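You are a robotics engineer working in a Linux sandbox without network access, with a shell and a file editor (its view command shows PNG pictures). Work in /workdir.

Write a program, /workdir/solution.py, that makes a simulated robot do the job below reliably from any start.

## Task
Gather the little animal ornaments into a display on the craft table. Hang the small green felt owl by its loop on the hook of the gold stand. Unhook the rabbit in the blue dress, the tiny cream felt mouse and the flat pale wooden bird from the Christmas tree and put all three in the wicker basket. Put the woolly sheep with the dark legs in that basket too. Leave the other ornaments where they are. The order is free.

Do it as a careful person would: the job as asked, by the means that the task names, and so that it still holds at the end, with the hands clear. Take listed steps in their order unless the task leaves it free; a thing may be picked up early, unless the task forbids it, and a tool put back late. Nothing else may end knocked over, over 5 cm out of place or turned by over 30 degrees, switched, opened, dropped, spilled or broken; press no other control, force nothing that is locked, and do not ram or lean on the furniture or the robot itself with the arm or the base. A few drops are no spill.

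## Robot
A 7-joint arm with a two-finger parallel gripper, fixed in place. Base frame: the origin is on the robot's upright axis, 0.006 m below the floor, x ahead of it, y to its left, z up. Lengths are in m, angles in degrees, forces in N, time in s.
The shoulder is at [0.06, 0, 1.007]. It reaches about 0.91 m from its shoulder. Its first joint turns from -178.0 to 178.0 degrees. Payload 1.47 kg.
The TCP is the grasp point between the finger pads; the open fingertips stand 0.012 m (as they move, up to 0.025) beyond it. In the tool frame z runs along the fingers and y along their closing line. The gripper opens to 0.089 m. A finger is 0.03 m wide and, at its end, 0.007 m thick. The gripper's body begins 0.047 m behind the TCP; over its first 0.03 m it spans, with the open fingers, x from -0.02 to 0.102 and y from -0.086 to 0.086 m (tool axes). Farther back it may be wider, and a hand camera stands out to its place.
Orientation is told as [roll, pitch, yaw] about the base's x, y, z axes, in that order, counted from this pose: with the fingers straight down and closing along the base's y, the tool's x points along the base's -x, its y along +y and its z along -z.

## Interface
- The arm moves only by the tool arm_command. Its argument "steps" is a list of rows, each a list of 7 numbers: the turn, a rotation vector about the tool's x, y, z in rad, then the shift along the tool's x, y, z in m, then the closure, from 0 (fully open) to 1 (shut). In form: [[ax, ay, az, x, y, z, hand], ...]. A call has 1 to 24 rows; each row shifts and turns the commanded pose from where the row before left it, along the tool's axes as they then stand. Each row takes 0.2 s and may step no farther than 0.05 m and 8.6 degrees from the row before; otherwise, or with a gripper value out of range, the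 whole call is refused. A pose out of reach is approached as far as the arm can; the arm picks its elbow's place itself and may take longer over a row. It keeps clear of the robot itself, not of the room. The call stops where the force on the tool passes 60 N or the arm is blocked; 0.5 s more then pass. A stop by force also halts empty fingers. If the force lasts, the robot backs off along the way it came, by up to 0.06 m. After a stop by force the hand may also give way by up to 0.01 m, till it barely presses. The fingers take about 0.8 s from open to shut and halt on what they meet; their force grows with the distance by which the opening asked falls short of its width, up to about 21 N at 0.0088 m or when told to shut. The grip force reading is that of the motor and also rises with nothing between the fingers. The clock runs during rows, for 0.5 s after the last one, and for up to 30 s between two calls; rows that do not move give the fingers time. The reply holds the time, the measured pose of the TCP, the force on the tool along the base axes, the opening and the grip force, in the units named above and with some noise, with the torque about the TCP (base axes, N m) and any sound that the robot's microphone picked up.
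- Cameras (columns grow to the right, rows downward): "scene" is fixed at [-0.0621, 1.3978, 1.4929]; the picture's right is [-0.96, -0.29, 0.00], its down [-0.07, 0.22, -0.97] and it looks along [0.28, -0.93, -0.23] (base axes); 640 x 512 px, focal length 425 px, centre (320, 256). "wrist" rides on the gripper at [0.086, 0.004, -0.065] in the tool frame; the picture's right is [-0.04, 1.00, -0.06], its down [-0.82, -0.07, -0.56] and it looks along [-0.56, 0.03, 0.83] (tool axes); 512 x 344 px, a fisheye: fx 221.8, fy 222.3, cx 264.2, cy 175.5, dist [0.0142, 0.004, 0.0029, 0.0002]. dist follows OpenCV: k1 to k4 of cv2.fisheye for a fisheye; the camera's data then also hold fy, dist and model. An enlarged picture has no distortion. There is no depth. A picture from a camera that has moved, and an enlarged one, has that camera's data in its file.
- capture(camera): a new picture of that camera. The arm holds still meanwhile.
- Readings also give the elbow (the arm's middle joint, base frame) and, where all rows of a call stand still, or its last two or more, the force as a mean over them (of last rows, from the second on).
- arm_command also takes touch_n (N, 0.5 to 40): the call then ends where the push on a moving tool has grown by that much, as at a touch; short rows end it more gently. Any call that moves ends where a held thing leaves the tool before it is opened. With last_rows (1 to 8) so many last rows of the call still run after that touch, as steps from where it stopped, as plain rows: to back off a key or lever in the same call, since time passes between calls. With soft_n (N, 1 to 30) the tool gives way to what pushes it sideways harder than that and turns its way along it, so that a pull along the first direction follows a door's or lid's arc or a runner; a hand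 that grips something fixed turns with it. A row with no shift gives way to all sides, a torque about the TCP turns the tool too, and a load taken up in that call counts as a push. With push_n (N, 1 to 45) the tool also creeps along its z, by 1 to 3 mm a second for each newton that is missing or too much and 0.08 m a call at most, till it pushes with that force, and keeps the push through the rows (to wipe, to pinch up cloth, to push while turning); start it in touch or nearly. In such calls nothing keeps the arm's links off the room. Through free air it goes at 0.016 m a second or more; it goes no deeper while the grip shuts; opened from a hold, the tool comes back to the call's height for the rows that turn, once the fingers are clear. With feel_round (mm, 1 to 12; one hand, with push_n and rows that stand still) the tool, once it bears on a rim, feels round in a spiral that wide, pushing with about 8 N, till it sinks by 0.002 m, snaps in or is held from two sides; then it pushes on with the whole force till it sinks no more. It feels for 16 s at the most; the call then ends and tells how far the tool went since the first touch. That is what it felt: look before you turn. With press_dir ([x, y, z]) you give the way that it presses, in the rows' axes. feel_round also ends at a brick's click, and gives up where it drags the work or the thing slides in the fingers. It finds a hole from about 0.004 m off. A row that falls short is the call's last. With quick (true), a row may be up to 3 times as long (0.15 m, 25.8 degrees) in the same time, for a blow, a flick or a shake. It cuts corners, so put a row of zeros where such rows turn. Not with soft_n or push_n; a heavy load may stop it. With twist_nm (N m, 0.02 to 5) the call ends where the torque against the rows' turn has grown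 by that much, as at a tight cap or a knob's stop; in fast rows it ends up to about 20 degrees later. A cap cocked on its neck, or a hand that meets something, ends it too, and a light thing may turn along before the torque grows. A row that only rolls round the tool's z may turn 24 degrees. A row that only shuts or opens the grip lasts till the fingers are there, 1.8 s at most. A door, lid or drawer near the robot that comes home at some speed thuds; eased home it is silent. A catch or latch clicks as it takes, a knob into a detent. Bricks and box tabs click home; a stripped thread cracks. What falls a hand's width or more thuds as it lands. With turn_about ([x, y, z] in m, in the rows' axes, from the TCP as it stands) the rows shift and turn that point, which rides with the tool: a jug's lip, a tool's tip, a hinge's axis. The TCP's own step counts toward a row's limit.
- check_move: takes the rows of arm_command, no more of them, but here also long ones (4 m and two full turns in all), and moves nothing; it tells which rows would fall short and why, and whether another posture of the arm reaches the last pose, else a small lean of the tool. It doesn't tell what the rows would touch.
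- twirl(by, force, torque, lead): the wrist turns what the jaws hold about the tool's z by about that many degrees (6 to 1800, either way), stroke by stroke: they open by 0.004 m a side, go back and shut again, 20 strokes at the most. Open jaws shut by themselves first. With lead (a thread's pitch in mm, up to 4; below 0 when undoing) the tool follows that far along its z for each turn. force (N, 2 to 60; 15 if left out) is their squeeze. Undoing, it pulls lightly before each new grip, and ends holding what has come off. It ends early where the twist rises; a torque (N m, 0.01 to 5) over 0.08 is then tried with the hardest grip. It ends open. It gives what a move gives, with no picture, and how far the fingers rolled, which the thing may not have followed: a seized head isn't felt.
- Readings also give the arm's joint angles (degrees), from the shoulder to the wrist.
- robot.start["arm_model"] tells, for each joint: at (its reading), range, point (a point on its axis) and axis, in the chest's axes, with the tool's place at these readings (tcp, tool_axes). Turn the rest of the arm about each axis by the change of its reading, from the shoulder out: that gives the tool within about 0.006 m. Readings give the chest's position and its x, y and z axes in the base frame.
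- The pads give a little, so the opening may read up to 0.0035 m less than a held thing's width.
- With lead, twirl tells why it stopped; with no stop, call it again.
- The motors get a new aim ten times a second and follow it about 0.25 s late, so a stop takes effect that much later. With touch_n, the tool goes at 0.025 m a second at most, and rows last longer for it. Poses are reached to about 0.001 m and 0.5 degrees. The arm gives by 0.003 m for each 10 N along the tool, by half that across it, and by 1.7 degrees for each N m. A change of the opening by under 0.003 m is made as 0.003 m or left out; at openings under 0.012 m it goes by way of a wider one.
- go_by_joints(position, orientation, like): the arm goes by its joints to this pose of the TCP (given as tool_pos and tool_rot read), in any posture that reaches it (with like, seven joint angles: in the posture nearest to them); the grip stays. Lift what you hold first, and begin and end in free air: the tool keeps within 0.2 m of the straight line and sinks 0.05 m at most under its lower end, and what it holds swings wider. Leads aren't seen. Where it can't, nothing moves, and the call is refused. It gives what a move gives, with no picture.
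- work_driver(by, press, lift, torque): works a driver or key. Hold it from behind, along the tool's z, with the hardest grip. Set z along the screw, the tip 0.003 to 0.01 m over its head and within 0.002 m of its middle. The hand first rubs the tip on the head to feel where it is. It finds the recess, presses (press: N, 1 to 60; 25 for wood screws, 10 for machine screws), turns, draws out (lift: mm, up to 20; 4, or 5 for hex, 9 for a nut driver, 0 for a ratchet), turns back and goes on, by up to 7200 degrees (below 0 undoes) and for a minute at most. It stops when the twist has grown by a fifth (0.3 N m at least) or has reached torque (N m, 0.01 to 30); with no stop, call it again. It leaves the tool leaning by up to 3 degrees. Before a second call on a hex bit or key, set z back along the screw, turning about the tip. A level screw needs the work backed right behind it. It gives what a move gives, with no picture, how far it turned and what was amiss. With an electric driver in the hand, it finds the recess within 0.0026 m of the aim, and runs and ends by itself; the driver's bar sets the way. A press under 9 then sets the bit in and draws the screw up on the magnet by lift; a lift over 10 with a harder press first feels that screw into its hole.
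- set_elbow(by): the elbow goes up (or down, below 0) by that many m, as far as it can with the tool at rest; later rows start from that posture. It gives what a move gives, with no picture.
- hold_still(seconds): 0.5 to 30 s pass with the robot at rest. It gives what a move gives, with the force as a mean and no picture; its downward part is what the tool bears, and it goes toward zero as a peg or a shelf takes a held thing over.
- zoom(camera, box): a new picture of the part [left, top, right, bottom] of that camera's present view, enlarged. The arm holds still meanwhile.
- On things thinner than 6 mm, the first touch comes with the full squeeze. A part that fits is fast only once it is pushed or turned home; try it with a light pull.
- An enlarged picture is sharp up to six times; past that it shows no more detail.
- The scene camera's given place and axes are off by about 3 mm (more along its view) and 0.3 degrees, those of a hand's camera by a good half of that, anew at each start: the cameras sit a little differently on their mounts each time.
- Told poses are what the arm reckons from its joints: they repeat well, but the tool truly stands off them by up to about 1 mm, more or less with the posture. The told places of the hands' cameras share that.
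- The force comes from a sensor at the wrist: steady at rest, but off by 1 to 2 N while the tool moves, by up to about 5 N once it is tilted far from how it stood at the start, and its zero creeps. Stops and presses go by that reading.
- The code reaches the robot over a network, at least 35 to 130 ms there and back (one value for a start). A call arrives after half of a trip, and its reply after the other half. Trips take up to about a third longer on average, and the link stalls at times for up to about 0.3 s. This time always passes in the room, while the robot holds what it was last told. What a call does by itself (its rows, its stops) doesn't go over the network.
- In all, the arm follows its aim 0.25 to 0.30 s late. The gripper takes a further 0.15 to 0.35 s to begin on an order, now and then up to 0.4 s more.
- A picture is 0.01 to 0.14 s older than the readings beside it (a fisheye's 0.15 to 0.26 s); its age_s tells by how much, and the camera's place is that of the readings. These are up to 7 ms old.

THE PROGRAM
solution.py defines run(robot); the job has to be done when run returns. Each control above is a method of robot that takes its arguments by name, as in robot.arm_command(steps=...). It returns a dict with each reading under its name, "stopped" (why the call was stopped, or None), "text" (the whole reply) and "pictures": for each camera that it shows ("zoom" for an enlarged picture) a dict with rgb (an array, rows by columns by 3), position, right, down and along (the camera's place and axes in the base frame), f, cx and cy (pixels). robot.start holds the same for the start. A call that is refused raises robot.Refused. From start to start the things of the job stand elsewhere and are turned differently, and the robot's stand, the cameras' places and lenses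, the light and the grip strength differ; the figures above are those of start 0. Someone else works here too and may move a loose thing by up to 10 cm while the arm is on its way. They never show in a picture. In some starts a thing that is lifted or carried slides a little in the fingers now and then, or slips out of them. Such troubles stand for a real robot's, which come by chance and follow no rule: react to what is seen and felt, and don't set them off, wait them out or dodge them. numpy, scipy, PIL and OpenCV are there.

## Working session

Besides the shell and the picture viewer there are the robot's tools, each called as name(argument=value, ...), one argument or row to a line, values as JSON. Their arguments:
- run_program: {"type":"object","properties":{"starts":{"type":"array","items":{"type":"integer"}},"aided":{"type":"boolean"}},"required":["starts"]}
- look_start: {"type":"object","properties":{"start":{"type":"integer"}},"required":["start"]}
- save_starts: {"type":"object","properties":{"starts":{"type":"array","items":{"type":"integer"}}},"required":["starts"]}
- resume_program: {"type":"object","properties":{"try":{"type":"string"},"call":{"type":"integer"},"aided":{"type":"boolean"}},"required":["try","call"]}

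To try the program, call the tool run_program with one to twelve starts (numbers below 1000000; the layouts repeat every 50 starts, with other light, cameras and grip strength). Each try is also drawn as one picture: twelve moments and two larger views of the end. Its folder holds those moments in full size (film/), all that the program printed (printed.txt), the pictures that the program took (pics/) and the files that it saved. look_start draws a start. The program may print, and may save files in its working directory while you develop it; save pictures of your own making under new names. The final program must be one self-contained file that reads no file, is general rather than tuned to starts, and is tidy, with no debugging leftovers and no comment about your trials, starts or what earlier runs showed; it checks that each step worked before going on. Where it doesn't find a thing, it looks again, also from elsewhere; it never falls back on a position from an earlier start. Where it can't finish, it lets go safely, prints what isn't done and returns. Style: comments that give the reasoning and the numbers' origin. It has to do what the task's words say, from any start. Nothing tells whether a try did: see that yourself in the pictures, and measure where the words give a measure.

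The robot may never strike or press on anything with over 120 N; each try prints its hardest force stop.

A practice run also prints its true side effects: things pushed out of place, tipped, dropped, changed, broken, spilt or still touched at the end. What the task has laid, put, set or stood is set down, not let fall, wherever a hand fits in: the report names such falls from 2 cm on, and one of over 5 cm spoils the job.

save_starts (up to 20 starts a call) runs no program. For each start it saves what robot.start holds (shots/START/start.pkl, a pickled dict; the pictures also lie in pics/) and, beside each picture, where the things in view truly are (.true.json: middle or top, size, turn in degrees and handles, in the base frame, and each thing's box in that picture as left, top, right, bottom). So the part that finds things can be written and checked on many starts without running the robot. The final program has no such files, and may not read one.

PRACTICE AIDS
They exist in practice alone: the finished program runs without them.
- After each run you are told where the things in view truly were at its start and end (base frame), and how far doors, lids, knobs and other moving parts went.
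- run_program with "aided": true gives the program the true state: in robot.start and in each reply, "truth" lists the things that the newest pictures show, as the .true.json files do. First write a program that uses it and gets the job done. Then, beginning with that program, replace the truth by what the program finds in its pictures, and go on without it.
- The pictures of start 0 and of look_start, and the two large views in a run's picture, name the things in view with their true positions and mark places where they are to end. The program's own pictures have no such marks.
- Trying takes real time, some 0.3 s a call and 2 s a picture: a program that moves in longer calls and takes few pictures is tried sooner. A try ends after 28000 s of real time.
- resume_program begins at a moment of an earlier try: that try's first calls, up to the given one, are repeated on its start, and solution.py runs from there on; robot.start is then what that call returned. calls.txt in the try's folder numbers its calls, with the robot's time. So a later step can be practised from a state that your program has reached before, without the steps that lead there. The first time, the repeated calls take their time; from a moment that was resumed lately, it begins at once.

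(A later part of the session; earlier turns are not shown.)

View /workdir/pics/m.png

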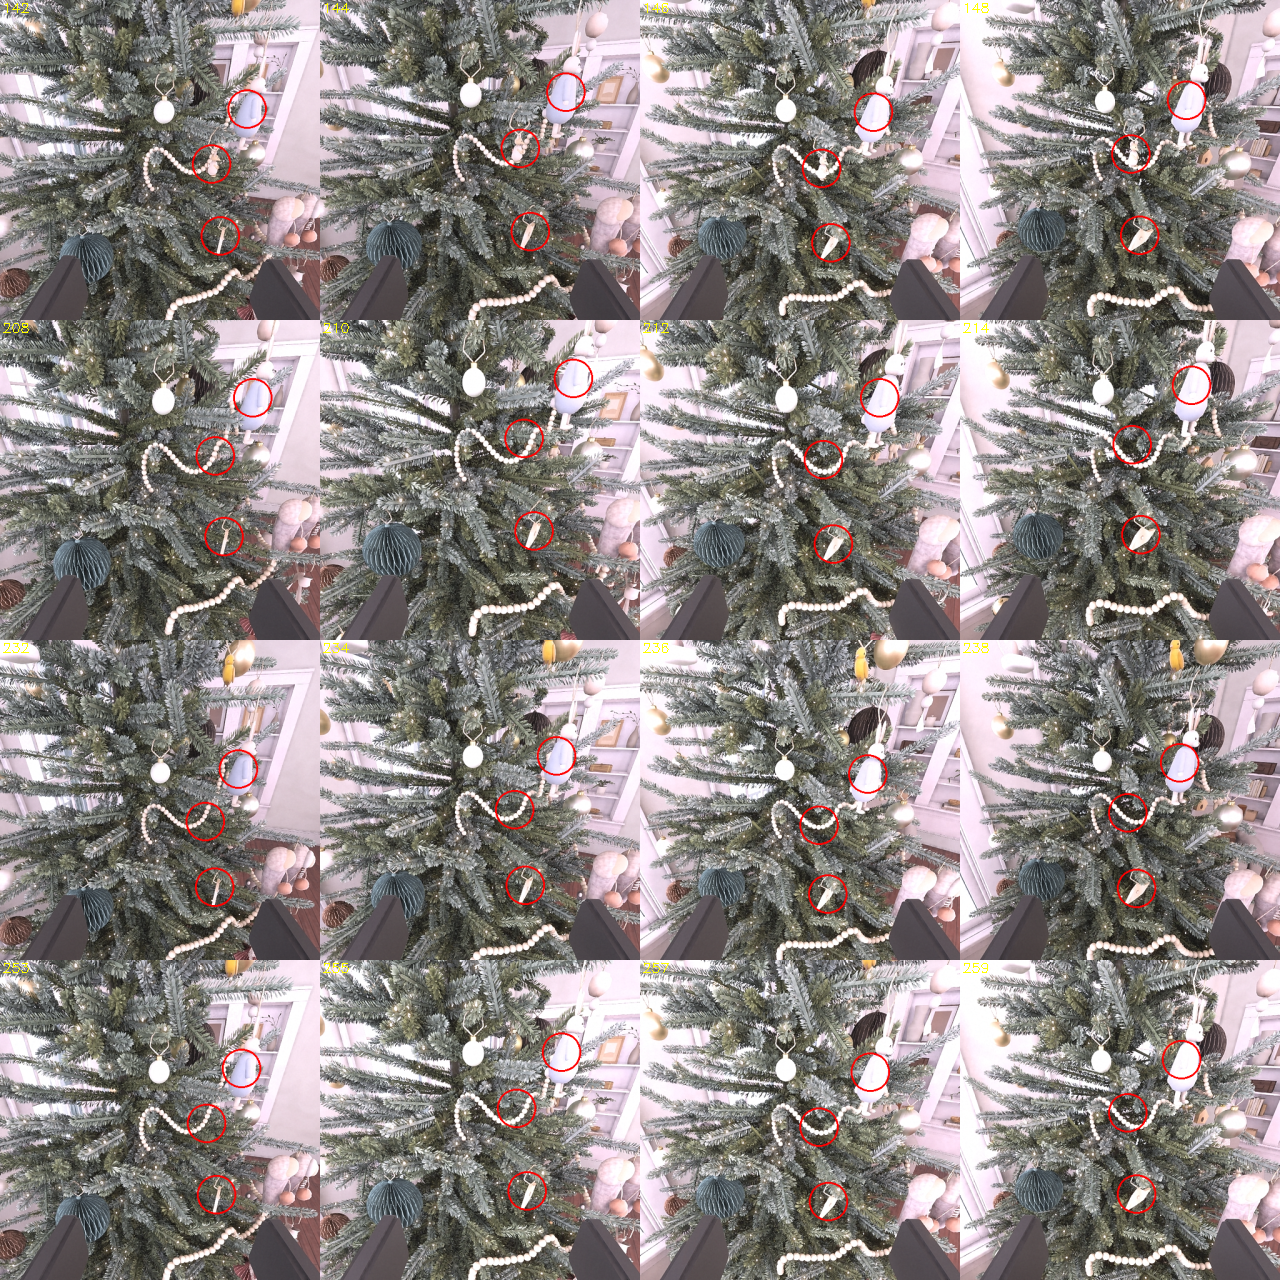

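```bash
cd /workdir; ls; ls src dev | head -120; wc -l src/*; cat build.sh
```

```text
build.sh
dev
dump.py
pics
runs
shots
solution.py
src
start0
dev:
creep.py
data.py
ed.py
ex1.py
ex2.py
ex3.py
ex4.py
fl.py
fl2.py
forces.py
kin.py
lg.sh
lib.py
loops.pk
mont.py
pk.py
pp.py
rect.py
scatter.py
sim.py
solution_v14.py
src_v1
src_v10
src_v11
src_v12
src_v13
src_v14
src_v2
src_v3
src_v4
src_v5
src_v6
src_v7
src_v8
src_v9
stay.py
strokes.py
t_468.py
t_468b.py
t_area.py
t_area2.py
t_bk.py
t_bk2.py
t_bk3.py
t_close.py
t_close2.py
t_end.py
t_false.py
t_floor.py
t_floor2.py
t_fr.py
t_frame.py
t_hang.py
t_hang2.py
t_hang3.py
t_hang4.py
t_hook.py
t_hook2.py
t_hue.py
t_ik.py
t_ik2.py
t_j.py
t_j2.py
t_j3.py
t_loop.py
t_lost.py
t_lost2.py
t_miss.py
t_moved.py
t_new.py
t_off.py
t_off2.py
t_off3.py
t_off4.py
t_over.py
t_paper.py
t_ref.py
t_sieve.py
t_sieve2.py
t_sil.py
t_sil0.py
t_sil2.py
t_sil3.py
t_slide.py
t_st.py
t_stats.py
t_tab0.py
t_tab1.py
t_tab2.py
t_tab3.py
t_tab4.py
t_thread.py
t_top0.py
t_top1.py
t_top2.py
t_top3.py
t_tree.py
t_unhook.py
t_wrist.py
tail.py
tr.py
tri1.py
tri2.py
x1.py
x10.py
x11.py
x12.py
x13.py
x14.py
x15.py
x16.py
x2.py
x3.py
x4.py
x5.py
x6.py
x7.py
x8.py
  166 src/a_geometry.py
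  166 src/b_tree.py
  230 src/c_table.py
   86 src/d_owl.py
  225 src/e_arm.py
  151 src/f_room.py
  161 src/f_whook.py
  499 src/g_job.py
 1684 total
cd /workdir; cat src/*.py > solution.py; [ "$1" = final ] || cat dev/tail.py $2 >> solution.py; python3 -c "import solution"; wc -l solution.py
```

```bash
cd /workdir; cat src/e_arm.py
```

```text
# ----------------------------------------------------------------------------
# The arm
# ----------------------------------------------------------------------------

SHOULDER = np.array([0.06, 0, 1.007])
FINGERS_DOWN = np.diag([-1.0, 1, -1])  # the pose from which the robot counts roll, pitch and yaw
HAND, WRIST_ASIDE = 0.247, 0.076  # from the wrist to the TCP by the arm's model, along the tool and across it
REACH = 0.63  # from shoulder to wrist; by the arm's model it is fully stretched at 0.649
ROLL = 150  # degrees to either side; the last joint ends at 175, and a drifting elbow uses up some
WIDEST = 0.089
THINNEST = 2 * MM  # the bird's plate reads over twice that, empty fingers 0
TOUCH = 3.0  # N; the force reading is off by up to 2 N while the tool moves


class Trouble(Exception):
    """A step did not work; the text tells what was seen or felt."""


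class Slipped(Trouble):
    """The thing that was carried is no longer between the pads."""


class FellShort(Trouble):
    """The arm did not get to a pose."""


def polar(degrees, radius, height):
    return level(SHOULDER) + radius * heading(degrees) + height * UP


def azimuth(point):
    return bearing(point - SHOULDER)


def radial(point):
    return np.linalg.norm(level(point - SHOULDER), axis=-1)


def aim(yaw, pitch):
    """Tool axes for fingers that point along a bearing, pitched down, with the camera on top."""
    return turn(UP, yaw) @ turn(Y, pitch) @ np.column_stack([UP, -Y, X])


def roll(position, axes):
    """How far the wrist is rolled from the middle of its range, where the fingers close across the arm's plane."""
    across = heading(azimuth(position) - 90) @ axes
    return np.degrees(np.arctan2(across[..., 0], across[..., 1]))


def fingertips(gap):
    """How far the fingertips stand beyond the TCP: they swing on 55 mm links."""
    return np.sqrt(0.055**2 - (gap / 2 - 0.009)**2) - 0.030


def stretch(position, axes):
    """How far the wrist gets from the shoulder."""
    behind = position - HAND * axes[..., 2] - SHOULDER
    along = (behind * axes[..., 2]).sum(-1)
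    return np.hypot(along, np.linalg.norm(np.cross(behind, axes[..., 2]), axis=-1) - WRIST_ASIDE)


def within_reach(position, axes, pivot=None):
    """The axes, with the fingers raised (outward, or about a pivot) as far as it takes to get there."""
    pivot = heading(azimuth(position) - 90) if pivot is None else pivot
    leaned = turn(pivot, np.arange(0, 50, 2)) @ axes
    return leaned[np.argmin(np.maximum(stretch(position, leaned), REACH))]


class Arm:
    """Checked moves and aimed pictures."""

    def __init__(self, robot):
        self.robot, self.closure = robot, 0.0
        self.carrying, self.hard_stops = False, 0
        self.way_out = []  # poses that lead back to free air, the nearest last
        self.lenses = {camera: self.picture(camera=camera) for camera in ("wrist", "scene")}
        self.note(robot.start)
        wrist = View(self.lenses["wrist"])
        self.camera = self.axes.T @ (wrist.eye - self.position)
        self.camera_axes = self.axes.T @ wrist.axes

    def call(self, control, **arguments):
        try:
            return getattr(self.robot, control)(**arguments)
        except self.robot.Refused as refusal:
            raise Trouble(f"{control} was refused: {refusal}") from None

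    def note(self, reply):
        """Take over a reply's readings; tell why the call stopped, if it did."""
        self.position = np.array(reply["tool_pos"])
        self.axes = Rotation.from_euler("xyz", reply["tool_rot"], degrees=True).as_matrix() @ FINGERS_DOWN
        self.gap, self.joints = reply["finger_gap"], np.array(reply["joint angles"])
        self.force = np.array(reply["ft_force"])
        if self.carrying and self.gap < THINNEST:
            self.carrying = False
            raise Slipped("it slipped from the fingers")
        return reply["stopped"] or ""

    def follow(self, path, axes, step=0.04, touch=None):
        """Go along path(0..1) while turning to the axes. False if a touch ended the move."""
        spin = Rotation.from_matrix(self.axes.T @ axes).as_rotvec()
        longest = max(distance(path(t), path(t + 0.05)) for t in np.arange(0, 0.99, 0.05)) / 0.05
        count = int(np.ceil(max(longest / step, angle_between(self.axes, axes) / 8, 1)))
        rows = []
        for i in range(count):
            now = self.axes @ Rotation.from_rotvec(spin * i / count).as_matrix()
            shift = now.T @ (path((i + 1) / count) - path(i / count))
            rows.append([*(spin / count).tolist(), *shift.tolist(), self.closure])
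        options = {"touch_n": touch} if touch else {}
        for first in range(0, count, 24):
            stopped = self.note(self.call("arm_command", steps=rows[first:first + 24], **options))
            if "as much as was asked" in stopped:
                return False
            if "left the tool" in stopped:
                # Once the fingers have followed up, their gap tells whether it is gone or has only slid.
                self.wait(1)
                done = min(np.linspace(0, 1, 101), key=lambda t: distance(path(t), self.position))
                miss = self.position - path(done)
                return self.follow(lambda t: path(done + t * (1 - done)) + (1 - t) * miss, axes, step, touch)
            if stopped:
                self.hard_stops += 1
                raise Trouble(stopped)
        # A pose out of reach does not count as a stop. A twig's pull alone holds the arm back by less.
        if distance(self.position, path(1)) > 0.015 or angle_between(self.axes, axes) > 5:
            raise FellShort("the arm fell short of a pose")
        return True

    def move(self, position, axes=None, step=0.04, touch=None):
        """Go in a straight line."""
        start = self.position
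        return self.follow(lambda t: start + t * (position - start), self.axes if axes is None else axes,
                           step, touch)

    def feel(self, position, axes=None):
        """Go slowly in a straight line; False if the tool touched something on the way."""
        return self.move(position, axes, step=5 * MM, touch=TOUCH)

    def stroke(self, shift):
        """Go slowly sideways, with the fingertips kept lightly on what they touch."""
        row = [0, 0, 0, *(self.axes.T @ shift / 24).tolist(), self.closure]
        self.note(self.call("arm_command", steps=[row] * 24, push_n=TOUCH))

    def swing(self, position, axes, step=0.04, touch=None):
        """Go on an arc about the shoulder, which keeps the wrist away from the robot's body."""
        start, end = (np.array([azimuth(p), radial(p), p[2]]) for p in (self.position, position))
        rolled = roll(position, axes) - roll(self.position, self.axes)
        if abs(rolled) > 100:
            # Go in halves: the shortest turn might lead through the end of the wrist's range.
            half = (end - start) / 2
            halfway = polar(*(start + half)), turn(UP, half[0]) @ self.axes @ turn(UP, rolled / 2)
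            return self.swing(*halfway, step, touch) and self.swing(position, axes, step, touch)
        return self.follow(lambda t: polar(*(start + t * (end - start))), within_reach(position, axes), step, touch)

    def mark_way_out(self):
        self.way_out.append((self.position, self.axes))

    def back_out(self, keep=0):
        """Go back through the marked poses, all but the first few."""
        while len(self.way_out) > keep:
            self.move(*self.way_out.pop(), step=0.012)

    def grip(self, gap):
        self.carrying = False
        self.closure = float(np.clip(1 - gap / WIDEST, 0, 1))
        self.note(self.call("arm_command", steps=[[0] * 6 + [self.closure]] * 3))

    def take(self):
        """Shut the fingers fully: plush keeps giving, and would work loose from any fixed opening."""
        self.grip(0)
        self.wait(0.5)
        if self.gap < THINNEST:
            raise Trouble("the fingers shut on nothing")
        self.carrying = True

    def let_go(self, gap):
        """Open in stages, so that the squeezed felt does not spring away."""
        for stage in np.linspace(self.gap, gap, 4)[1:]:
            self.grip(stage)

    def wait(self, seconds):
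        self.note(self.call("hold_still", seconds=seconds))

    def raise_elbow(self):
        self.note(self.call("set_elbow", by=0.1))

    def flipped(self):
        """Whether the wrist has passed through straight, as it may in a low, level reach."""
        return self.joints[5] < 0

    def unflip(self):
        """Bend a flipped wrist back about its own joint; a long move would wind it up."""
        if self.flipped():
            # First to the height of a level forearm, and back, since the hand swings out as it straightens.
            # Any farther back, the elbow would get to the robot's mast.
            self.move(polar(azimuth(self.position), radial(self.position) - 0.05, 1.38))
        if self.flipped():
            link, by = self.axes @ turn(UP, -self.joints[6]), self.joints[5] - 20
            joint, lever = link[:, 1], link @ [WRIST_ASIDE, 0, HAND]
            wrist = self.position - lever
            self.follow(lambda t: wrist + turn(joint, t * by) @ lever, turn(joint, by) @ self.axes)

    def untwist(self, position, axes):
        """Take a pose with the rolling joints near their middles; long moves let them wind up."""
        angles = Rotation.from_matrix(axes @ FINGERS_DOWN).as_euler("xyz", degrees=True)
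        self.note(self.call("go_by_joints", position=position.tolist(), orientation=angles.tolist(),
                            like=[azimuth(position), -5, 0, 85, 0, 100, 0]))

    def place_camera(self, eye, axes, step=0.04, touch=None):
        return self.swing(eye - axes @ self.camera, axes, step, touch)

    def picture(self, box=None, camera="wrist"):
        if box is None:
            return self.call("capture", camera=camera)["pictures"][camera]
        return self.call("zoom", camera=camera, box=[int(edge) for edge in box])["pictures"]["zoom"]

    def close_up(self, point, radius, camera="wrist"):
        """An enlarged picture of what lies within a radius of a point."""
        lens = View(self.lenses[camera])
        if camera == "wrist":
            lens.eye, lens.axes = self.position + self.axes @ self.camera, self.axes @ self.camera_axes
        half = min(lens.pixels(radius, point), 110)  # wider boxes come out with too little detail
        middle = np.clip(lens.project(point), half, lens.size - half)
        return self.picture([*(middle - half), *(middle + half)], camera)
```

```bash
cd /workdir; sed -n 1,270p src/g_job.py
```

```text
# ----------------------------------------------------------------------------
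# The job
# ----------------------------------------------------------------------------

# The least scores at which a thing counts as found in a close look.
LYING_LIKENESS = {"sheep": 0.47, "owl": 0.53, "mouse": 0.52, "bird": 0.55, "rabbit": 0.68, "basket": 0.35,
                  "foot": 0.57}
HANGING_LIKENESS = {"mouse": 0.45, "bird": 0.74, "rabbit": 0.5}


class Job:
    def __init__(self, robot):
        self.arm = Arm(robot)
        self.at_tree = False
        self.table = None  # its height
        self.table_end = 15.0  # the bearing of its right end; until it is seen, where to look for it
        self.table_views, self.tree_views = [], []
        self.table_surveys = self.tree_surveys = 0
        self.basket = self.foot = None
        self.tree = None  # the middle of what was pictured of it
        self.lying = {"sheep", "owl"}  # the animals that are neither on the tree nor in their places
        self.blocked = dict.fromkeys(ANIMALS, 0)  # how often a finger has met something where each lies
        self.taken = np.zeros((0, 3))  # the parts of the basket's floor that animals cover

    # Getting about

    def unwind(self):
        """Leave the start pose, rolling the wrist toward the middle of its range."""
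        arm = self.arm
        way = -np.sign(arm.joints[6])
        arm.move(arm.position + 0.3 * (self.hub() - arm.position), arm.axes @ turn(UP, 20 * way))
        arm.move(self.hub(), arm.axes @ turn(UP, 90 * way))

    def hub(self):
        """Free air over the table's near edge, higher than the stand."""
        return polar(self.table_end + 25, 0.42, 1.22)

    def pass_gate(self):
        """Beside the tree there is room to turn the hand between level and down."""
        self.arm.swing(polar(self.table_end, 0.36, 1.5), aim(self.table_end, 10))

    def face_tree(self, degrees):
        """With the arm folded, the fingers stay a hand's length short of the twigs."""
        self.at_tree = True
        self.arm.unflip()
        self.arm.swing(polar(degrees, 0.31, 1.51), aim(degrees, 0))

    def to_table(self):
        arm = self.arm
        arm.back_out()
        if self.at_tree:
            self.face_tree(azimuth(arm.position))
            self.pass_gate()
            self.at_tree = False
        pose = self.hub(), aim(azimuth(self.hub()), 90)
        with suppress(FellShort):  # with a joint at its end, the rest of the way goes by the joints
            arm.swing(*pose)
        arm.untwist(*pose)

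    def to_tree(self, degrees):
        if not self.at_tree:
            self.to_table()
            self.pass_gate()
        self.face_tree(degrees)

    # Finding things on the table

    def get_bearings(self):
        """Find the gold stand, which marks the table's end toward the tree."""
        self.unwind()
        for aside in (0, 30, -30):
            self.to_table()
            self.arm.swing(self.hub(), aim(azimuth(self.hub()) + aside, 60))
            # A table's usual height is near enough for a bearing.
            foot = lying_candidates([TableView(self.arm.picture())], "foot", 0.75)[0]
            if foot.likeness > LYING_LIKENESS["foot"]:
                self.table_end = azimuth(foot.middle) - 8
                return
        raise Trouble("the table with the stand was not seen")

    def survey_table(self):
        """Picture the table from four places, other ones each time."""
        arm = self.arm
        self.to_table()
        start = self.table_end + (0, 20, 8)[self.table_surveys % 3]
        self.table_surveys += 1
        views = []
        for degrees, radius, height in ((40, 0.47, 1.25), (30, 0.35, 1.15), (15, 0.47, 1.25), (5, 0.35, 1.15)):
            arm.swing(polar(start + degrees, radius, height), aim(start + degrees, 60))
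            views.append(TableView(arm.picture()))
        self.table_views, self.table = views, self.table or table_height(views)
        self.basket, self.foot = (lying_candidates(views, kind, self.table)[0] for kind in ("basket", "foot"))

    def find(self, name, look):
        """The result of a close look; if there is none, that of another after a new survey."""
        for again in (not self.table_views, True):
            if again:
                self.survey_table()
            found = look()
            if found is not None:
                return found
        raise Trouble(f"the {name} was not seen on the table")

    def look_at_animal(self, kind):
        """An animal on the table and its loop, each of its likeliest places seen from two sides."""
        for guess in lying_candidates(self.table_views, kind, self.table)[:3]:
            gap, away = beside_basket(guess.middle, self.basket)
            if gap < -0.03:
                continue
            over, pictures = guess.middle + 0.11 * ramp(gap, 0.07, 0) * away, []  # to see past the rim
            # The hand stays nearer to the robot than the stand is, unless it passes well beside it.
            out = azimuth(over)
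            limit = 0.72 if out > azimuth(self.foot.middle) + 18 else radial(self.foot.middle) - 0.15
            beyond = ramp(radial(over), limit, limit + 0.1)  # then a higher, flatter look keeps it in view
            over = polar(out, min(radial(over), limit), self.table + 0.24 + 0.08 * beyond)
            for aside in (0.07, -0.04):
                self.arm.place_camera(over + aside * heading(out + 90), aim(out, 72 - 14 * beyond))
                pictures.append(self.arm.close_up(guess.middle, 0.12))
            found = self.recognise(kind, pictures, guess.middle)
            if found:
                return found
        return None

    def recognise(self, kind, pictures, near):
        """The animal and its loop, if close pictures show something more like it than like any other."""
        views = [TableView(picture) for picture in pictures]
        for _, middle, _, _ in lying_candidates(views, kind, self.table, near):
            if not all(view.frames(middle, 0.035) for view in views):
                continue  # the picture's edge may cut an animal's size off a larger thing
            fits = {other: fit_lying(views, other, middle) for other in self.lying | {kind}}
            margins = {other: fit[0].likeness - LYING_LIKENESS[other] for other, fit in fits.items()}
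            # Glints on the stand's foot look a little like a pale animal.
            least = 0.08 if distance(middle, self.foot.middle) < 0.055 else 0
            if margins[kind] >= max(least, *margins.values()) and beside_basket(middle, self.basket)[0] > -0.03:
                # A body looks much the same from either end; its loop tells which is the head.
                ways = [(fit, lying_loop([LoopView(picture) for picture in pictures], fit)) for fit in fits[kind]]
                return max(ways, key=lambda way: way[0].likeness + way[1].seen.mean())
        return None

    def look_at_basket(self):
        """Measure the basket anew, and tell which parts of its floor are taken."""
        place = self.basket.middle
        for _ in range(3):
            # From straight above, the outline is the rim. The hand leans aside, out of the way.
            self.arm.place_camera(polar(azimuth(place), radial(place) + 0.03, self.table + 0.34),
                                  aim(azimuth(place), 75) @ turn(X, 30))
            view = TableView(self.arm.picture())
            basket = lying_candidates([view], "basket", self.table, place)[0]
            if basket.likeness < 0.25:
                break
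            if distance(level(basket.middle), level(place)) < 0.03 and basket.likeness > LYING_LIKENESS["basket"]:
                # Its two ends look alike; keep calling the same one its front.
                self.basket = basket._replace(yaw=self.basket.yaw + wrap(basket.yaw - self.basket.yaw, 180))
                return taken_floor(view, self.basket, self.table)
            place = basket.middle
        return None

    def basket_stayed(self):
        """A last glance from low over the basket. One end may be out of view, which costs up to 25 mm."""
        now = lying_candidates([TableView(self.arm.picture())], "basket", self.table, self.basket.middle)[0]
        return distance(level(now.middle), level(self.basket.middle)) < 0.03

    def look_at_stand(self):
        foot = level(self.foot.middle) + self.table * UP
        views, out, top = [], azimuth(foot), foot + ROD[1, 2] * UP
        for aside, up in ((-0.04, 0.17), (0.05, 0.22), (0.14, 0.17)):
            self.arm.place_camera(top - 0.2 * heading(out) + aside * heading(out + 90) + up * UP,
                                  aim(out - 100 * aside, 40))
            views.append(TableView(self.arm.close_up(top, 0.13)))
        stand = Stand(views, foot)
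        return stand if stand.score > 0.7 else None

    # Taking and laying down

    def set_fingertips(self, thing, sides, behind, height):
        """Put the shut fingertips down a little behind an animal's middle, on what is about so high there.

        Of the given sides, counted from its head, they face the one with the barest wood. Give that direction.
        """
        arm, place = self.arm, level(thing.middle) + self.table * UP
        options = []
        for yaw in np.add(thing.yaw, sides):
            start, end = place - behind * heading(yaw), place + 0.065 * heading(yaw)
            grip = table_grip(start, {yaw: 0, yaw + 180: 0, yaw + 90: 10, yaw - 90: 10}, 0, self.basket, self.foot)
            merit = bareness(self.table_views, start) + bareness(self.table_views, end) + 30 * min(grip.room, 0)
            options.append((merit, yaw, grip))
        _, yaw, grip = max(options)
        if grip.room < -2 * CLEARANCE:
            raise Trouble("there is no room for the hand beside it")
        touching = grip.position + height * UP
        arm.grip(0)
        arm.swing(touching + 0.12 * grip.way_up, grip.axes)
        arm.mark_way_out()
        arm.feel(touching - 0.015 * grip.way_up, grip.axes)
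        if arm.position[2] > touching[2] + 0.015:
            raise Trouble("the hand met something on its way down")
        return heading(yaw)

    def roll_over(self, owl):
        """Roll the owl off its side, onto its back or belly, under the fingertips."""
        self.arm.stroke(0.035 * self.set_fingertips(owl, [-90, 90], 6 * MM, 2 * PATTERNS["owl"].height))
        self.arm.move(self.arm.position + 0.02 * UP, step=3 * MM)
        self.arm.back_out()

    def shove(self, thing, kind):
        """Push an animal about 4 cm over the table, from any side but that of its loop."""
        arm, behind = self.arm, PATTERNS[kind].length / 2 + 0.02
        way = self.set_fingertips(thing, np.arange(-120, 121, 30), behind, 0)
        arm.move(arm.position + 2 * MM * UP)
        arm.mark_way_out()
        arm.feel(arm.position + (behind + 0.01) * way)
        arm.back_out()

    def ready_to_take(self, kind, opening):
        """Find an animal, and shift it until it lies fit to be taken. Give it, its loop and the grip."""
        for _ in range(7):
            self.arm.closure = 0.0
            thing, loop = self.find(kind, lambda: self.look_at_animal(kind))
            along = heading(thing.yaw)
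            place = thing.middle + along * (along @ (thing.origin - thing.middle) - ANIMALS[kind].grip * MM)
            place[2] -= PATTERNS[kind].height
            # Card boxes look like bare wood. Where a finger has met one, the hand is turned to get past it.
            yaw = thing.yaw + (0, 55, -55, 0)[self.blocked[kind]]
            # The owl's loop should be on the camera's side, which is up when it is hung.
            yaws = {yaw: 0, yaw + 180: 25 if kind == "owl" else 0}
            grip = table_grip(place, yaws, opening, self.basket, self.foot)
            if grip.room < 0 or self.blocked[kind] == 3:
                self.blocked[kind] = 0
                self.shove(thing, kind)
            elif kind == "owl" and abs(loop.axes[2, 0]) > 0.5:
                # Only a loop that stands on edge ends up open to the hook, which comes from the side.
                self.roll_over(thing)
            else:
                return thing, loop, grip
        raise Trouble("it could not be brought to lie fit to be taken")

    def pick_up(self, kind):
        """Lift an animal off the table; give its loop in the tool's frame."""
        arm, opening = self.arm, ANIMALS[kind].span * MM + 0.028
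        thing, loop, (down, axes, _, back) = self.ready_to_take(kind, opening)
        arm.closure = 1 - opening / WIDEST
        arm.swing(down + 0.12 * back, axes)
        if beside_basket(thing.middle, self.basket)[0] > 0.05:
            last_look = fit_lying([TableView(arm.close_up(thing.middle, 0.1))], kind, thing.middle)[0]
            if distance(last_look.middle, thing.middle) > 0.01 or last_look.likeness < 0.6 * thing.likeness:
                raise Trouble("it no longer lies where it was seen")
        arm.mark_way_out()
        clear = arm.feel(down + 0.05 * back, axes)
        arm.mark_way_out()
        if not clear or arm.feel(down - 0.015 * back) or arm.position[2] > down[2] + 0.012:
            self.blocked[kind] += 1
            raise Trouble("the fingers did not meet the table where it was seen")
        self.blocked[kind] = 0
        self.table = arm.position[2] - hand_depth(axes, opening)
        # The fingertips come forward as they shut.
        arm.move(level(arm.position) + (self.table + hand_depth(axes, 0.025) + 1.5 * MM) * UP)
        loop = loop.relative(arm.position, arm.axes)
        arm.take()
        arm.back_out()
        return loop

    def lay_in_basket(self, kind, way_round):
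        """Lower the hand onto a free part of the basket's floor, and open it there."""
        arm, animal = self.arm, ANIMALS[kind]
        balls = MM * (np.array(animal.balls) + [animal.grip, 0]) * [way_round, 1]
        opening = max(animal.width * MM, arm.gap) + 0.011
        for choice in range(3):
            place, axes = free_spots(self.basket, self.table, self.taken, balls, opening)[choice]
```

```bash
cd /workdir; sed -n 270,500p src/g_job.py
```

```text
            place, axes = free_spots(self.basket, self.table, self.taken, balls, opening)[choice]
            arm.swing(place + 0.15 * UP, axes)
            arm.mark_way_out()
            # Someone may have moved the basket meanwhile; the later choices follow a fresh measurement.
            if (choice > 0 or self.basket_stayed()) and arm.feel(place + BASKET_RIM * UP, axes):
                arm.mark_way_out()
                arm.feel(place - 6 * MM * UP)
            # It may come to rest on the other animals; a touch any higher is the wall or the rim.
            if arm.position[2] < place[2] + 0.04:
                break
            arm.back_out()
            self.find("basket", self.look_at_basket)
        else:
            raise Trouble("the hand could not get down into the basket")
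        arm.move(arm.position + 3 * MM * UP)  # fingers that bear on the floor would drag the basket along
        arm.let_go(opening)
        if kind == "bird":
            # Left on edge it would stand 6 cm tall, in the way of what comes next. A finger lays it over.
            inward = arm.axes[:, 1] * np.copysign(1, level(self.basket.middle - place) @ arm.axes[:, 1])
            arm.move(arm.position + 0.032 * UP, step=0.012)
            arm.feel(arm.position + 0.03 * inward + 0.008 * UP)
        arm.back_out()
        arm.grip(0)
        if arm.gap > THINNEST:
            raise Trouble("it clings to the fingers")
        arm.closure = 0.0

    def check_basket(self, kind, felt):
        """Make sure that an animal has arrived; `felt` tells whether the pads held it all the way down."""
        now = self.find("basket", self.look_at_basket)
        new = [point for point in now if not (np.linalg.norm(self.taken - point, axis=1) < 8 * MM).any()]
        share = len(new) * 5**2 / ANIMALS[kind].area  # the points lie 5 mm apart
        if not felt and share < 0.6:
            raise Trouble("it was not seen in the basket")
        if share < 0.25:
            # It may be hidden among the others. If the hand has dragged it out again, it lies on the table.
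            self.survey_table()
            if self.look_at_animal(kind):
                raise Trouble("it lies beside the basket")
            print(f"The {kind}: it was let go in the basket, but cannot be told from the others there.")
        self.taken = now

    def set_down(self):
        """Open the hand on a bare part of the table, for whatever may still be in it."""
        arm = self.arm
        arm.swing(self.hub(), aim(azimuth(self.hub()), 60))
        place = bare_spot(TableView(arm.picture()), self.table, self.foot)
        grip = table_grip(place, {azimuth(place) + 90: 0, azimuth(place) - 90: 0}, 0.06, self.basket, self.foot)
        arm.swing(place + 0.17 * UP, grip.axes)
        arm.mark_way_out()
        arm.feel(place)
        arm.let_go(0.06)
        self.to_table()

    # The tree

    def survey_tree(self):
        """Picture the tree's near side from four places, other ones each time."""
        arm, degrees = self.arm, self.table_end - 55
        for _ in range(3):
            self.to_tree(degrees)
            seen = foliage_bearing(View(arm.picture()))
            degrees = degrees - 20 if seen is None else seen
        up = (0, -0.04, 0.03)[self.tree_surveys % 3]
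        self.tree_surveys += 1
        views = []
        # The hand turns as it moves, so that all four pictures frame the same part of the tree.
        for aside, height, pitch in ((0.0, 1.52, 3), (-0.06, 1.48, 0), (-0.12, 1.53, 5), (-0.17, 1.49, 0)):
            arm.swing(polar(degrees, 0.29, height + up) + aside * heading(degrees + 90),
                      aim(degrees - 150 * aside - 8, pitch))
            views.append(TreeView(arm.picture([140, 0, 390, 250])))
        self.tree_views, self.tree = views, polar(degrees - 5, 0.56, 1.52)

    def look_at_hanging(self, guess):
        """An ornament on the tree, seen closely from three sides."""
        arm, out, views = self.arm, azimuth(guess.knot), []
        half = -0.45 * outline_samples(guess.kind)[0][:, 1].min()  # about half its length
        self.to_tree(out)
        for aside, up in ((0.04, 0.0), (-0.03, 0.06), (-0.1, 0.0)):
            eye = guess.knot - 0.18 * heading(out) + aside * heading(out + 90) + up * UP
            arm.mark_way_out()
            # A wrong guess may lie deep in the tree, with twigs in the way.
            if not arm.place_camera(eye, aim(out - 120 * aside, 0), step=8 * MM, touch=TOUCH):
                arm.back_out()
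                return None
            views.append(TreeView(arm.close_up(guess.knot + (0.005 - half) * UP, 0.045 + half)))
        arm.way_out.clear()
        if arm.flipped():
            self.face_tree(out)
        thing = Hanging(views, guess.kind, guess.knot, 8 * MM)
        return thing if thing.body > HANGING_LIKENESS[thing.kind] and thing.loop > 0.25 else None

    def find_hanging(self, kind):
        """Look closely at an ornament's likeliest places on the tree; if that fails, again after a new survey."""
        for again in (not self.tree_views, True):
            if again:
                self.survey_tree()
            for guess in hanging_candidates(self.tree_views, kind, self.tree):
                thing = guess.body > 0.8 * HANGING_LIKENESS[kind] and self.look_at_hanging(guess)
                if thing:
                    return thing
        return None

    def unhook(self, thing):
        """Take an ornament by its body and draw its loop off over the twig's end."""
        arm, animal, out = self.arm, ANIMALS[thing.kind], azimuth(thing.knot)
        inward = out + wrap(thing.loop_yaw - out, 180)
        # Along the twig the way is clear of other twigs; the wrist follows that as far as it can.
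        yaw = np.clip(inward, out - 40, out + 40)
        if thing.kind == "bird":
            yaw += 0.4 * wrap(thing.plate_yaw + 90 - yaw, 180)  # it turns on its twig for the rest
        place = thing.knot - animal.grip * MM * UP - 8 * MM * heading(yaw)
        # Lifted so far, the loop has the twig at its widest part.
        lift = 13 * MM * UP
        axes = within_reach(place + lift, aim(yaw, 0), pivot=heading(yaw - 90))
        # At least a centimetre to spare on each side, and no more, for the sake of the twigs around.
        opening = 0.045 if thing.kind == "mouse" else 0.055
        arm.closure = 1 - opening / WIDEST
        arm.move(place - 0.09 * heading(yaw), axes)
        arm.mark_way_out()
        arm.wait(0.5)
        at_rest = arm.force
        if not arm.feel(place) and distance(arm.position, place) > 5 * MM:
            raise Trouble("the hand met a twig")
        try:
            arm.take()
            arm.move(place + lift, step=4 * MM)
            if not self.draw(place + lift, -heading(inward), at_rest):
                arm.feel(place + lift)
                raise Trouble("its loop did not come off the twig")
        except Trouble:
            arm.let_go(opening)
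            raise
        arm.way_out.clear()

    def draw(self, start, along, at_rest):
        """Follow a twig outward in short steps, steering away from any rub. False if the way stays barred."""
        arm, goal = self.arm, start
        for _ in range(35):
            push = arm.force - at_rest
            aside = push - (push @ along) * along
            if np.linalg.norm(aside) > 1.2:  # N, four times the noise at rest
                goal, along = goal + 2.5 * MM * unit(aside), unit(along + 0.08 * unit(aside))
            if np.linalg.norm(push) < TOUCH:
                goal = goal + 6 * MM * along
            arm.move(goal, step=4 * MM)
            # The twigs end within 6 cm of the loops.
            if distance(goal, start) > 0.085 and distance(arm.force, at_rest) < 2:
                return True
        return False

    # The whole

    def put_in_basket(self, kind):
        """Bring an animal to the basket from wherever it is now."""
        thing = None if kind in self.lying else self.find_hanging(kind)
        if thing:
            self.unhook(thing)
            self.lying.add(kind)
        if self.at_tree:
            self.to_table()
        way_round, felt = 1, True
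        try:
            self.find("basket", self.look_at_basket)
            if not thing:
                way_round = np.sign(self.pick_up(kind).axes[0, 2])
            self.lay_in_basket(kind, way_round)
        except Slipped as slip:
            # What has left the pads may still hang in the fingers' links, so they open in the basket.
            print(f"The {kind}: {slip}.")
            self.arm.back_out()
            self.lay_in_basket(kind, way_round)
            felt = False
        self.check_basket(kind, felt)

    def hang_owl(self):
        """Pick the owl up, thread its loop over the hook, and let it hang. Tell whether it stays there."""
        hook = Hook(self.arm, self.find("stand", self.look_at_stand))
        loop = self.pick_up("owl")
        # Gripped more than about 25 degrees askew, or head down, its loop could not be squared to the hook.
        if abs(loop.axes[1, 2]) > 0.4 or (aim(0, 16) @ loop.axes)[2, 2] < 0.8:
            raise Trouble("it has to be taken anew where there is more room")
        hook.approach(loop.centred(), self.table)
        hook.thread(loop)
        return hook.release()

    def recover(self):
        """Get back to the hub with open fingers."""
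        for _ in range(3):
            try:
                self.to_table()
                if self.arm.closure == 1:
                    self.set_down()
                return
            except Trouble as trouble:
                print(f"On the way back: {trouble}.")
        raise Trouble("the arm could not get back over the table")

    def attempt(self, kind):
        """Bring one animal to its place, beginning anew with fresh pictures after any trouble."""
        for _ in range(7):
            try:
                if kind == "owl":
                    return self.hang_owl()
                self.put_in_basket(kind)
                self.lying.discard(kind)
                return True
            except Trouble as trouble:
                print(f"The {kind}: {trouble}.")
            self.recover()
            self.table_views, self.tree_views = [], []
            if self.arm.hard_stops > 2:
                raise Trouble("the arm keeps meeting things that were not seen")
        return False


def run(robot):
    undone = list(ANIMALS)
    try:
        job = Job(robot)
        job.get_bearings()
        job.survey_table()
        # The owl comes last, so that nothing shakes the stand once it hangs.
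        for kind in ANIMALS:
            if job.attempt(kind):
                undone.remove(kind)
        job.recover()
    except Trouble as trouble:
        print(f"Stopped: {trouble}.")
    print(f"Not done: the {', the '.join(undone)}." if undone else "All five animals are in their places.")
```

```bash
cd /workdir; cat src/a_geometry.py src/b_tree.py
```

```text
"""Gather the animal ornaments: sheep, mouse, bird and rabbit into the basket, the owl onto the stand's hook.

There is no depth, so each thing is found by fitting its shape and colours to pictures that the hand's
camera takes from several places: first a survey, then a close look right before the hand goes there.
Heights are settled by touch. Each step is checked by the fingers' gap, the force or a new picture;
after any trouble the arm backs out the way it came, sets down what it holds and looks anew.

Lengths are in m and angles in degrees, in the base frame, unless a comment says otherwise.
"""

from contextlib import suppress
from typing import NamedTuple

import cv2
import numpy as np
from scipy.spatial import KDTree
from scipy.spatial.transform import Rotation

# ----------------------------------------------------------------------------
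# Geometry
# ----------------------------------------------------------------------------

X, Y, UP = np.eye(3)
MM = 0.001


def unit(v):
    v = np.asarray(v, float)
    return v / np.linalg.norm(v, axis=-1, keepdims=True)


def level(v):
    """The horizontal part of a vector."""
    return np.asarray(v, float) * [1, 1, 0]


def heading(degrees):
    a = np.radians(degrees)
    return np.stack([np.cos(a), np.sin(a), np.zeros_like(a)], -1)


def bearing(v):
    return float(np.degrees(np.arctan2(v[1], v[0])))


def wrap(degrees, period=360):
    return (degrees + period / 2) % period - period / 2


def turn(axis, degrees):
    """Rotation matrix about an axis; a stack of them for an array of angles."""
    return Rotation.from_rotvec(np.multiply.outer(np.radians(degrees), axis)).as_matrix()


def angle_between(R0, R1):
    return float(np.degrees(Rotation.from_matrix(R0.T @ R1).magnitude()))


def distance(a, b):
    return float(np.linalg.norm(np.subtract(a, b)))


def along_polyline(corners, spacing):
    """Evenly spread points on a polyline, and its direction at each."""
    points, directions = [], []
    for a, b in zip(corners[:-1], corners[1:]):
        n = max(1, round(distance(a, b) / spacing))
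        points += [a + (b - a) * (i + 0.5) / n for i in range(n)]
        directions += [unit(b - a)] * n
    return np.array(points), np.array(directions)


def placed(points, positions, rotations):
    """Model points (m, 3) under each of n poses: (n, m, 3)."""
    return positions[:, None] + points @ np.swapaxes(rotations, -1, -2)


def grid(*axes):
    """All combinations of the given values, one a row."""
    return np.stack(np.meshgrid(*axes, indexing="ij"), -1).reshape(-1, len(axes))


def climb(score, guess, spread, rounds=10, samples=300):
    """Maximise score (rows of parameters -> values) near a guess by a shrinking random search."""
    random = np.random.default_rng(0)
    elite = np.atleast_2d(np.asarray(guess, float))
    for shrink in np.geomspace(1, 0.05, rounds):
        parents = elite[random.integers(len(elite), size=samples)]
        tried = np.vstack([elite, parents + random.normal(size=parents.shape) * spread * shrink])
        values = score(tried)
        elite = tried[np.argsort(-values)[:8]]
    return elite[0], float(values.max())


def best_apart(points, values, spacing, count):
    """Indices of the highest values whose points keep a spacing from each other."""
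    values, chosen = np.array(values, float), []
    while len(chosen) < count and np.isfinite(values).any():
        chosen.append(int(np.argmax(values)))
        values[np.linalg.norm(points - points[chosen[-1]], axis=1) < spacing] = -np.inf
    return chosen


# ----------------------------------------------------------------------------
# Pictures
# ----------------------------------------------------------------------------


def blur(image, sigma):
    return cv2.GaussianBlur(np.asarray(image, np.float32), (0, 0), sigma)


def ramp(value, low, high):
    """0 at low, 1 at high, straight between and flat beyond."""
    return np.clip((value - low) / (high - low), 0, 1)


class View:
    """A picture with its camera's data."""

    def __init__(self, picture):
        self.rgb = np.asarray(picture["rgb"], np.float32)
        self.eye = np.array(picture["position"], float)
        self.axes = np.column_stack([picture["right"], picture["down"], picture["along"]])
        self.focal = np.array([picture["f"], picture.get("fy", picture["f"])])
        self.centre = np.array([picture["cx"], picture["cy"]])
        self.fisheye = picture["dist"] if picture.get("model") == "fisheye" else None
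        self.size = np.array(self.rgb.shape[1::-1])

    def project(self, points):
        d = (points - self.eye) @ self.axes
        if self.fisheye is None:
            scale = 1 / np.maximum(d[..., 2], 1e-6)
        else:
            off_axis = np.maximum(np.hypot(d[..., 0], d[..., 1]), 1e-9)
            angle = np.arctan2(off_axis, d[..., 2])
            scale = angle * np.polyval([*self.fisheye[::-1], 1], angle**2) / off_axis
        return self.centre + self.focal * d[..., :2] * scale[..., None]

    def pixels(self, length, point):
        """About how many pixels a length spans at a point."""
        if self.fisheye is None:
            return length * self.focal[0] / max((point - self.eye) @ self.axes[:, 2], 0.01)
        return length * self.focal[0] / distance(point, self.eye)

    def frames(self, point, radius):
        """Whether all that lies within a radius of a point is in the picture."""
        return (np.abs(self.project(point) - self.size / 2) + self.pixels(radius, point) < self.size / 2).all()

    def sample(self, image, points, outside=0.0):
        """The values that an image of this view has where the points show."""
        # Pixel middles lie at half steps; OpenCV takes maps of limited width, hence the folding.
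        uv = (self.project(points) - 0.5).reshape(-1, 2).astype(np.float32)
        folded = np.pad(uv, ((0, -len(uv) % 1024), (0, 0))).reshape(-1, 1024, 2)
        values = cv2.remap(np.asarray(image, np.float32), folded, None, cv2.INTER_LINEAR,
                           borderValue=(outside,) * 4)
        return values.reshape(-1, *image.shape[2:])[:len(uv)].reshape(points.shape[:-1] + image.shape[2:])

    def tones(self, sigma=0.7):
        """Brightness, redness (R over G) and yellowness (G over B) as logarithms.

        Exposure and colour cast then only add constants, which drop out against a reference
        in the same picture.
        """
        r, g, b = np.moveaxis(np.log(blur(self.rgb, sigma) + 8), -1, 0)
        return np.dstack([(r + g + b) / 3, r - g, g - b])


# ----------------------------------------------------------------------------
# Seeing the ornaments on the tree
# ----------------------------------------------------------------------------
# Shapes are the things' own dimensions, measured on pictures rectified to scale. An ornament's
# frame has its origin at the knot, where the loop meets the body: z runs up through the loop,
# y across it and x through its opening.

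# All ornaments have the same stiff loop, 28 mm wide and 35 mm tall, of 1.8 mm cord.
LOOP = MM * np.array([(0, 0, 0), (0, 14, 12), (0, 12.5, 23), (0, 2, 34), (0, -2, 34),
                      (0, -12.5, 23), (0, -14, 12), (0, 0, 0)])
LOOP_MIDDLE = 17 * MM * UP
CORD = 1.8 * MM

# The round animals as (height, radius) in mm, from head to hem.
PROFILES = {
    "rabbit": [(-27, 7.5), (-34, 11), (-41, 9.5), (-50, 13), (-70, 17.5), (-88, 20.5),
               (-100, 19), (-108, 14)],
    "mouse": [(-3, 5.5), (-8, 5.2), (-13.5, 4), (-18, 5.5), (-28, 7.2), (-33, 5)],
}
# The bird is a plate; its outline as (across, height) in mm, from the knot by tail and beak.
BIRD_OUTLINE = MM * np.array([(0, 0), (-16, -9), (-29, -30), (14, -29), (32, -14), (15, -12), (0, 0)])


class TreeView(View):
    """A picture of the tree, with maps of what stands out from the needles."""

    def __init__(self, picture):
        super().__init__(picture)
        self.pale = self.stands_out(0)
        cream, blue = (ramp(cv2.morphologyEx(image, cv2.MORPH_OPEN, np.ones((3, 3))), 0.35, 0.7)
                       for image in (self.pale, self.stands_out(2)))
        self.solid = {"mouse": cream, "bird": cream, "rabbit": blue}

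    def stands_out(self, channel):
        """How far red (0) or blue (2) rises over that of the needles, which fill most of the picture.

        Brightness counts as well as hue, since overexposure may bleach the ornaments' own colours.
        """
        rgb = blur(self.rgb, 0.7)
        own, green = rgb[..., channel], rgb[..., 1]
        needles = own < np.percentile(own, 70)
        rise = own + 1.5 * np.minimum(own - green * own[needles].mean() / green[needles].mean(), 20)
        rise = np.where(own > 235, np.maximum(rise, own), rise)
        dull, bright = np.percentile(rise, [40, 99])
        return (rise - dull) / (bright - dull)


def foliage_bearing(view):
    """The mean bearing of the needles around eye level: nothing else is so dark, coarse and green."""
    brightness, redness, _ = np.moveaxis(view.tones(), -1, 0)
    coarseness = blur(np.abs(brightness - blur(brightness, 2)), 4)
    rays = grid(bearing(view.axes[:, 2]) + np.arange(-50, 51), np.linspace(-0.35, 0.1, 20))
    points = view.eye + heading(rays[:, 0]) + rays[:, 1:] * UP
    brightness, redness, coarseness = (view.sample(blur(m, 2), points) for m in (brightness, redness, coarseness))
    # The brightest things in view, walls or window, tell what white looks like.
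    white = brightness > np.percentile(brightness, 90)
    needles = ((brightness < brightness[white].mean() - 0.4) & (redness < np.median(redness[white]) + 0.02)
               & (coarseness > 0.025))
    return float(np.median(rays[needles, 0])) if needles.mean() > 0.05 else None


def line_contrast(view, image, points, directions, thickness):
    """How much an image is higher on a thin line than on the higher of its two sides."""
    aside = 1.1 * thickness * unit(np.cross(points - view.eye, directions) + 1e-9)
    beside = np.maximum(view.sample(image, points + aside), view.sample(image, points - aside))
    return view.sample(image, points) - beside


def hanging_loop_score(views, knots, yaws):
    """Evidence for a loop over each knot. Needles hide its top, so only the lower part counts."""
    points, directions = along_polyline(LOOP, 3 * MM)
    lower = (points[:, 2] > 2 * MM) & (points[:, 2] < 23 * MM)
    R = turn(UP, yaws)
    points, directions = placed(points[lower], knots, R), placed(directions[lower], 0 * knots, R)
    return np.mean([ramp(line_contrast(v, v.pale, points, directions, CORD), 0, 0.35).mean(1)
                    for v in views], 0)


def outline_samples(kind):
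    """Points (across, height) just inside and just outside an ornament's outline."""
    if kind == "bird":
        edge, directions = along_polyline(BIRD_OUTLINE, 7 * MM)
        middle = edge.mean(0)
        inside = np.vstack([middle + 0.8 * (edge - middle), middle + 0.4 * (edge[::3] - middle)])
        return inside, edge + 5 * MM * directions[:, ::-1] * [1, -1]
    heights, radii = MM * np.array(PROFILES[kind][::-1]).T
    h = np.linspace(heights[0], heights[-1], 10)
    r = np.interp(h, heights, radii)
    margin = 2 * MM + 0.15 * radii.max()
    inside = np.vstack([np.column_stack([k * r, h]) for k in (-0.75, 0, 0.75)])
    outside = np.vstack([np.column_stack([k * (r + margin), h]) for k in (-1, 1)])
    # Nothing hangs under the feet, which reach a fifth of the body's length below the hem.
    under = [(k * radii[0], 1.25 * heights[0]) for k in (-1, -0.3, 0.3, 1)]
    return inside, np.vstack([outside, under])


def body_score(views, kind, knots, yaws=None):
    """Pale inside the outline in every view and dark around it: 1 at best.

    The round animals show every view the same outline; the bird's plate faces along its yaw.
    """
    inside, outside = outline_samples(kind)
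    filled, around = [], []
    for view in views:
        across = heading(yaws + 90) if kind == "bird" else unit(np.cross(knots - view.eye, UP))
        for samples, values in ((inside, filled), (outside, around)):
            points = knots[:, None] + samples[:, :1] * across[:, None] + samples[:, 1:] * UP
            values.append(view.sample(view.solid[kind], points))
    # The two worst views count: a thin plate may be missed by the one that sees it edge on.
    return np.sort(filled, 0)[:2].mean((0, 2)) - np.mean(around, (0, 2))


class Hanging:
    """An ornament on its twig, fitted near a guess at its knot."""

    def __init__(self, views, kind, knot, reach):
        self.kind = kind
        yaws = np.arange(0.0, 360, 15)

        def body(rows):
            return body_score(views, kind, rows[:, :3], rows[:, 3])

        def loop(rows):
            return hanging_loop_score(views, rows[:, :3], rows[:, 4])

        # The body's broad peak leads to the loop's sharp one.
        rough, _ = climb(body, [[*knot, yaw] for yaw in yaws], [reach] * 3 + [10], rounds=6)
        steps = MM * np.arange(-6, 6.1, 1.5)
        rows = np.append(rough, 0) + grid(steps, steps, steps[1:-1], [0], yaws[:12])
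        rows = rows[np.argsort(-loop(rows))[:300]]
        rows = rows[np.argsort(-loop(rows) - body(rows))[:8]]
        best, _ = climb(lambda r: body(r) + loop(r), rows, [1.5 * MM] * 3 + [8, 8], rounds=6)
        self.knot, self.plate_yaw, self.loop_yaw = best[:3], best[3], best[4]
        self.body, self.loop = float(body(best[None])[0]), float(loop(best[None])[0])


def pale_places(views, kind, middle):
    """Points within 0.25 m of a place that have an ornament's colour in every view."""
    steps = np.arange(-0.25, 0.25, 4 * MM, dtype=np.float32)
    places = grid(steps, steps, steps) + middle.astype(np.float32)
    for view in views:
        # A wall or a window is pale too, but has no needles near it. The map is widened so
        # that nothing thin falls between the points.
        pale = cv2.dilate(view.solid[kind] * (blur(view.solid[kind], 20) < 0.9), np.ones((3, 5)))
        if len(places):
            places = places[view.sample(pale, places) > 0.5]
    return places


def hanging_candidates(views, kind, middle):
    """The two likeliest ornaments of a kind around a place, best first."""
    places = pale_places(views, kind, middle)
    if not len(places):
        return []
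    knots = places - outline_samples(kind)[0][:, 1].mean() * UP
    scores = np.full(len(knots), -np.inf)
    for part in np.array_split(np.arange(len(knots)), len(knots) // 5000 + 1):
        for yaw in np.arange(0.0, 360, 15) if kind == "bird" else [0.0]:
            tried = body_score(views, kind, knots[part], np.full(len(part), yaw))
            scores[part] = np.maximum(scores[part], tried)
    fits = [Hanging(views, kind, knots[i], 4 * MM) for i in best_apart(knots, scores, 0.025, 6)]
    # A loop tells an ornament from a gap in the needles, but a clear one no better than a faint one.
    merits = [fit.body + 0.3 * min(fit.loop, 0.45) for fit in fits]
    return [fits[i] for i in best_apart(np.array([fit.knot for fit in fits]), merits, 0.02, 2)]
```

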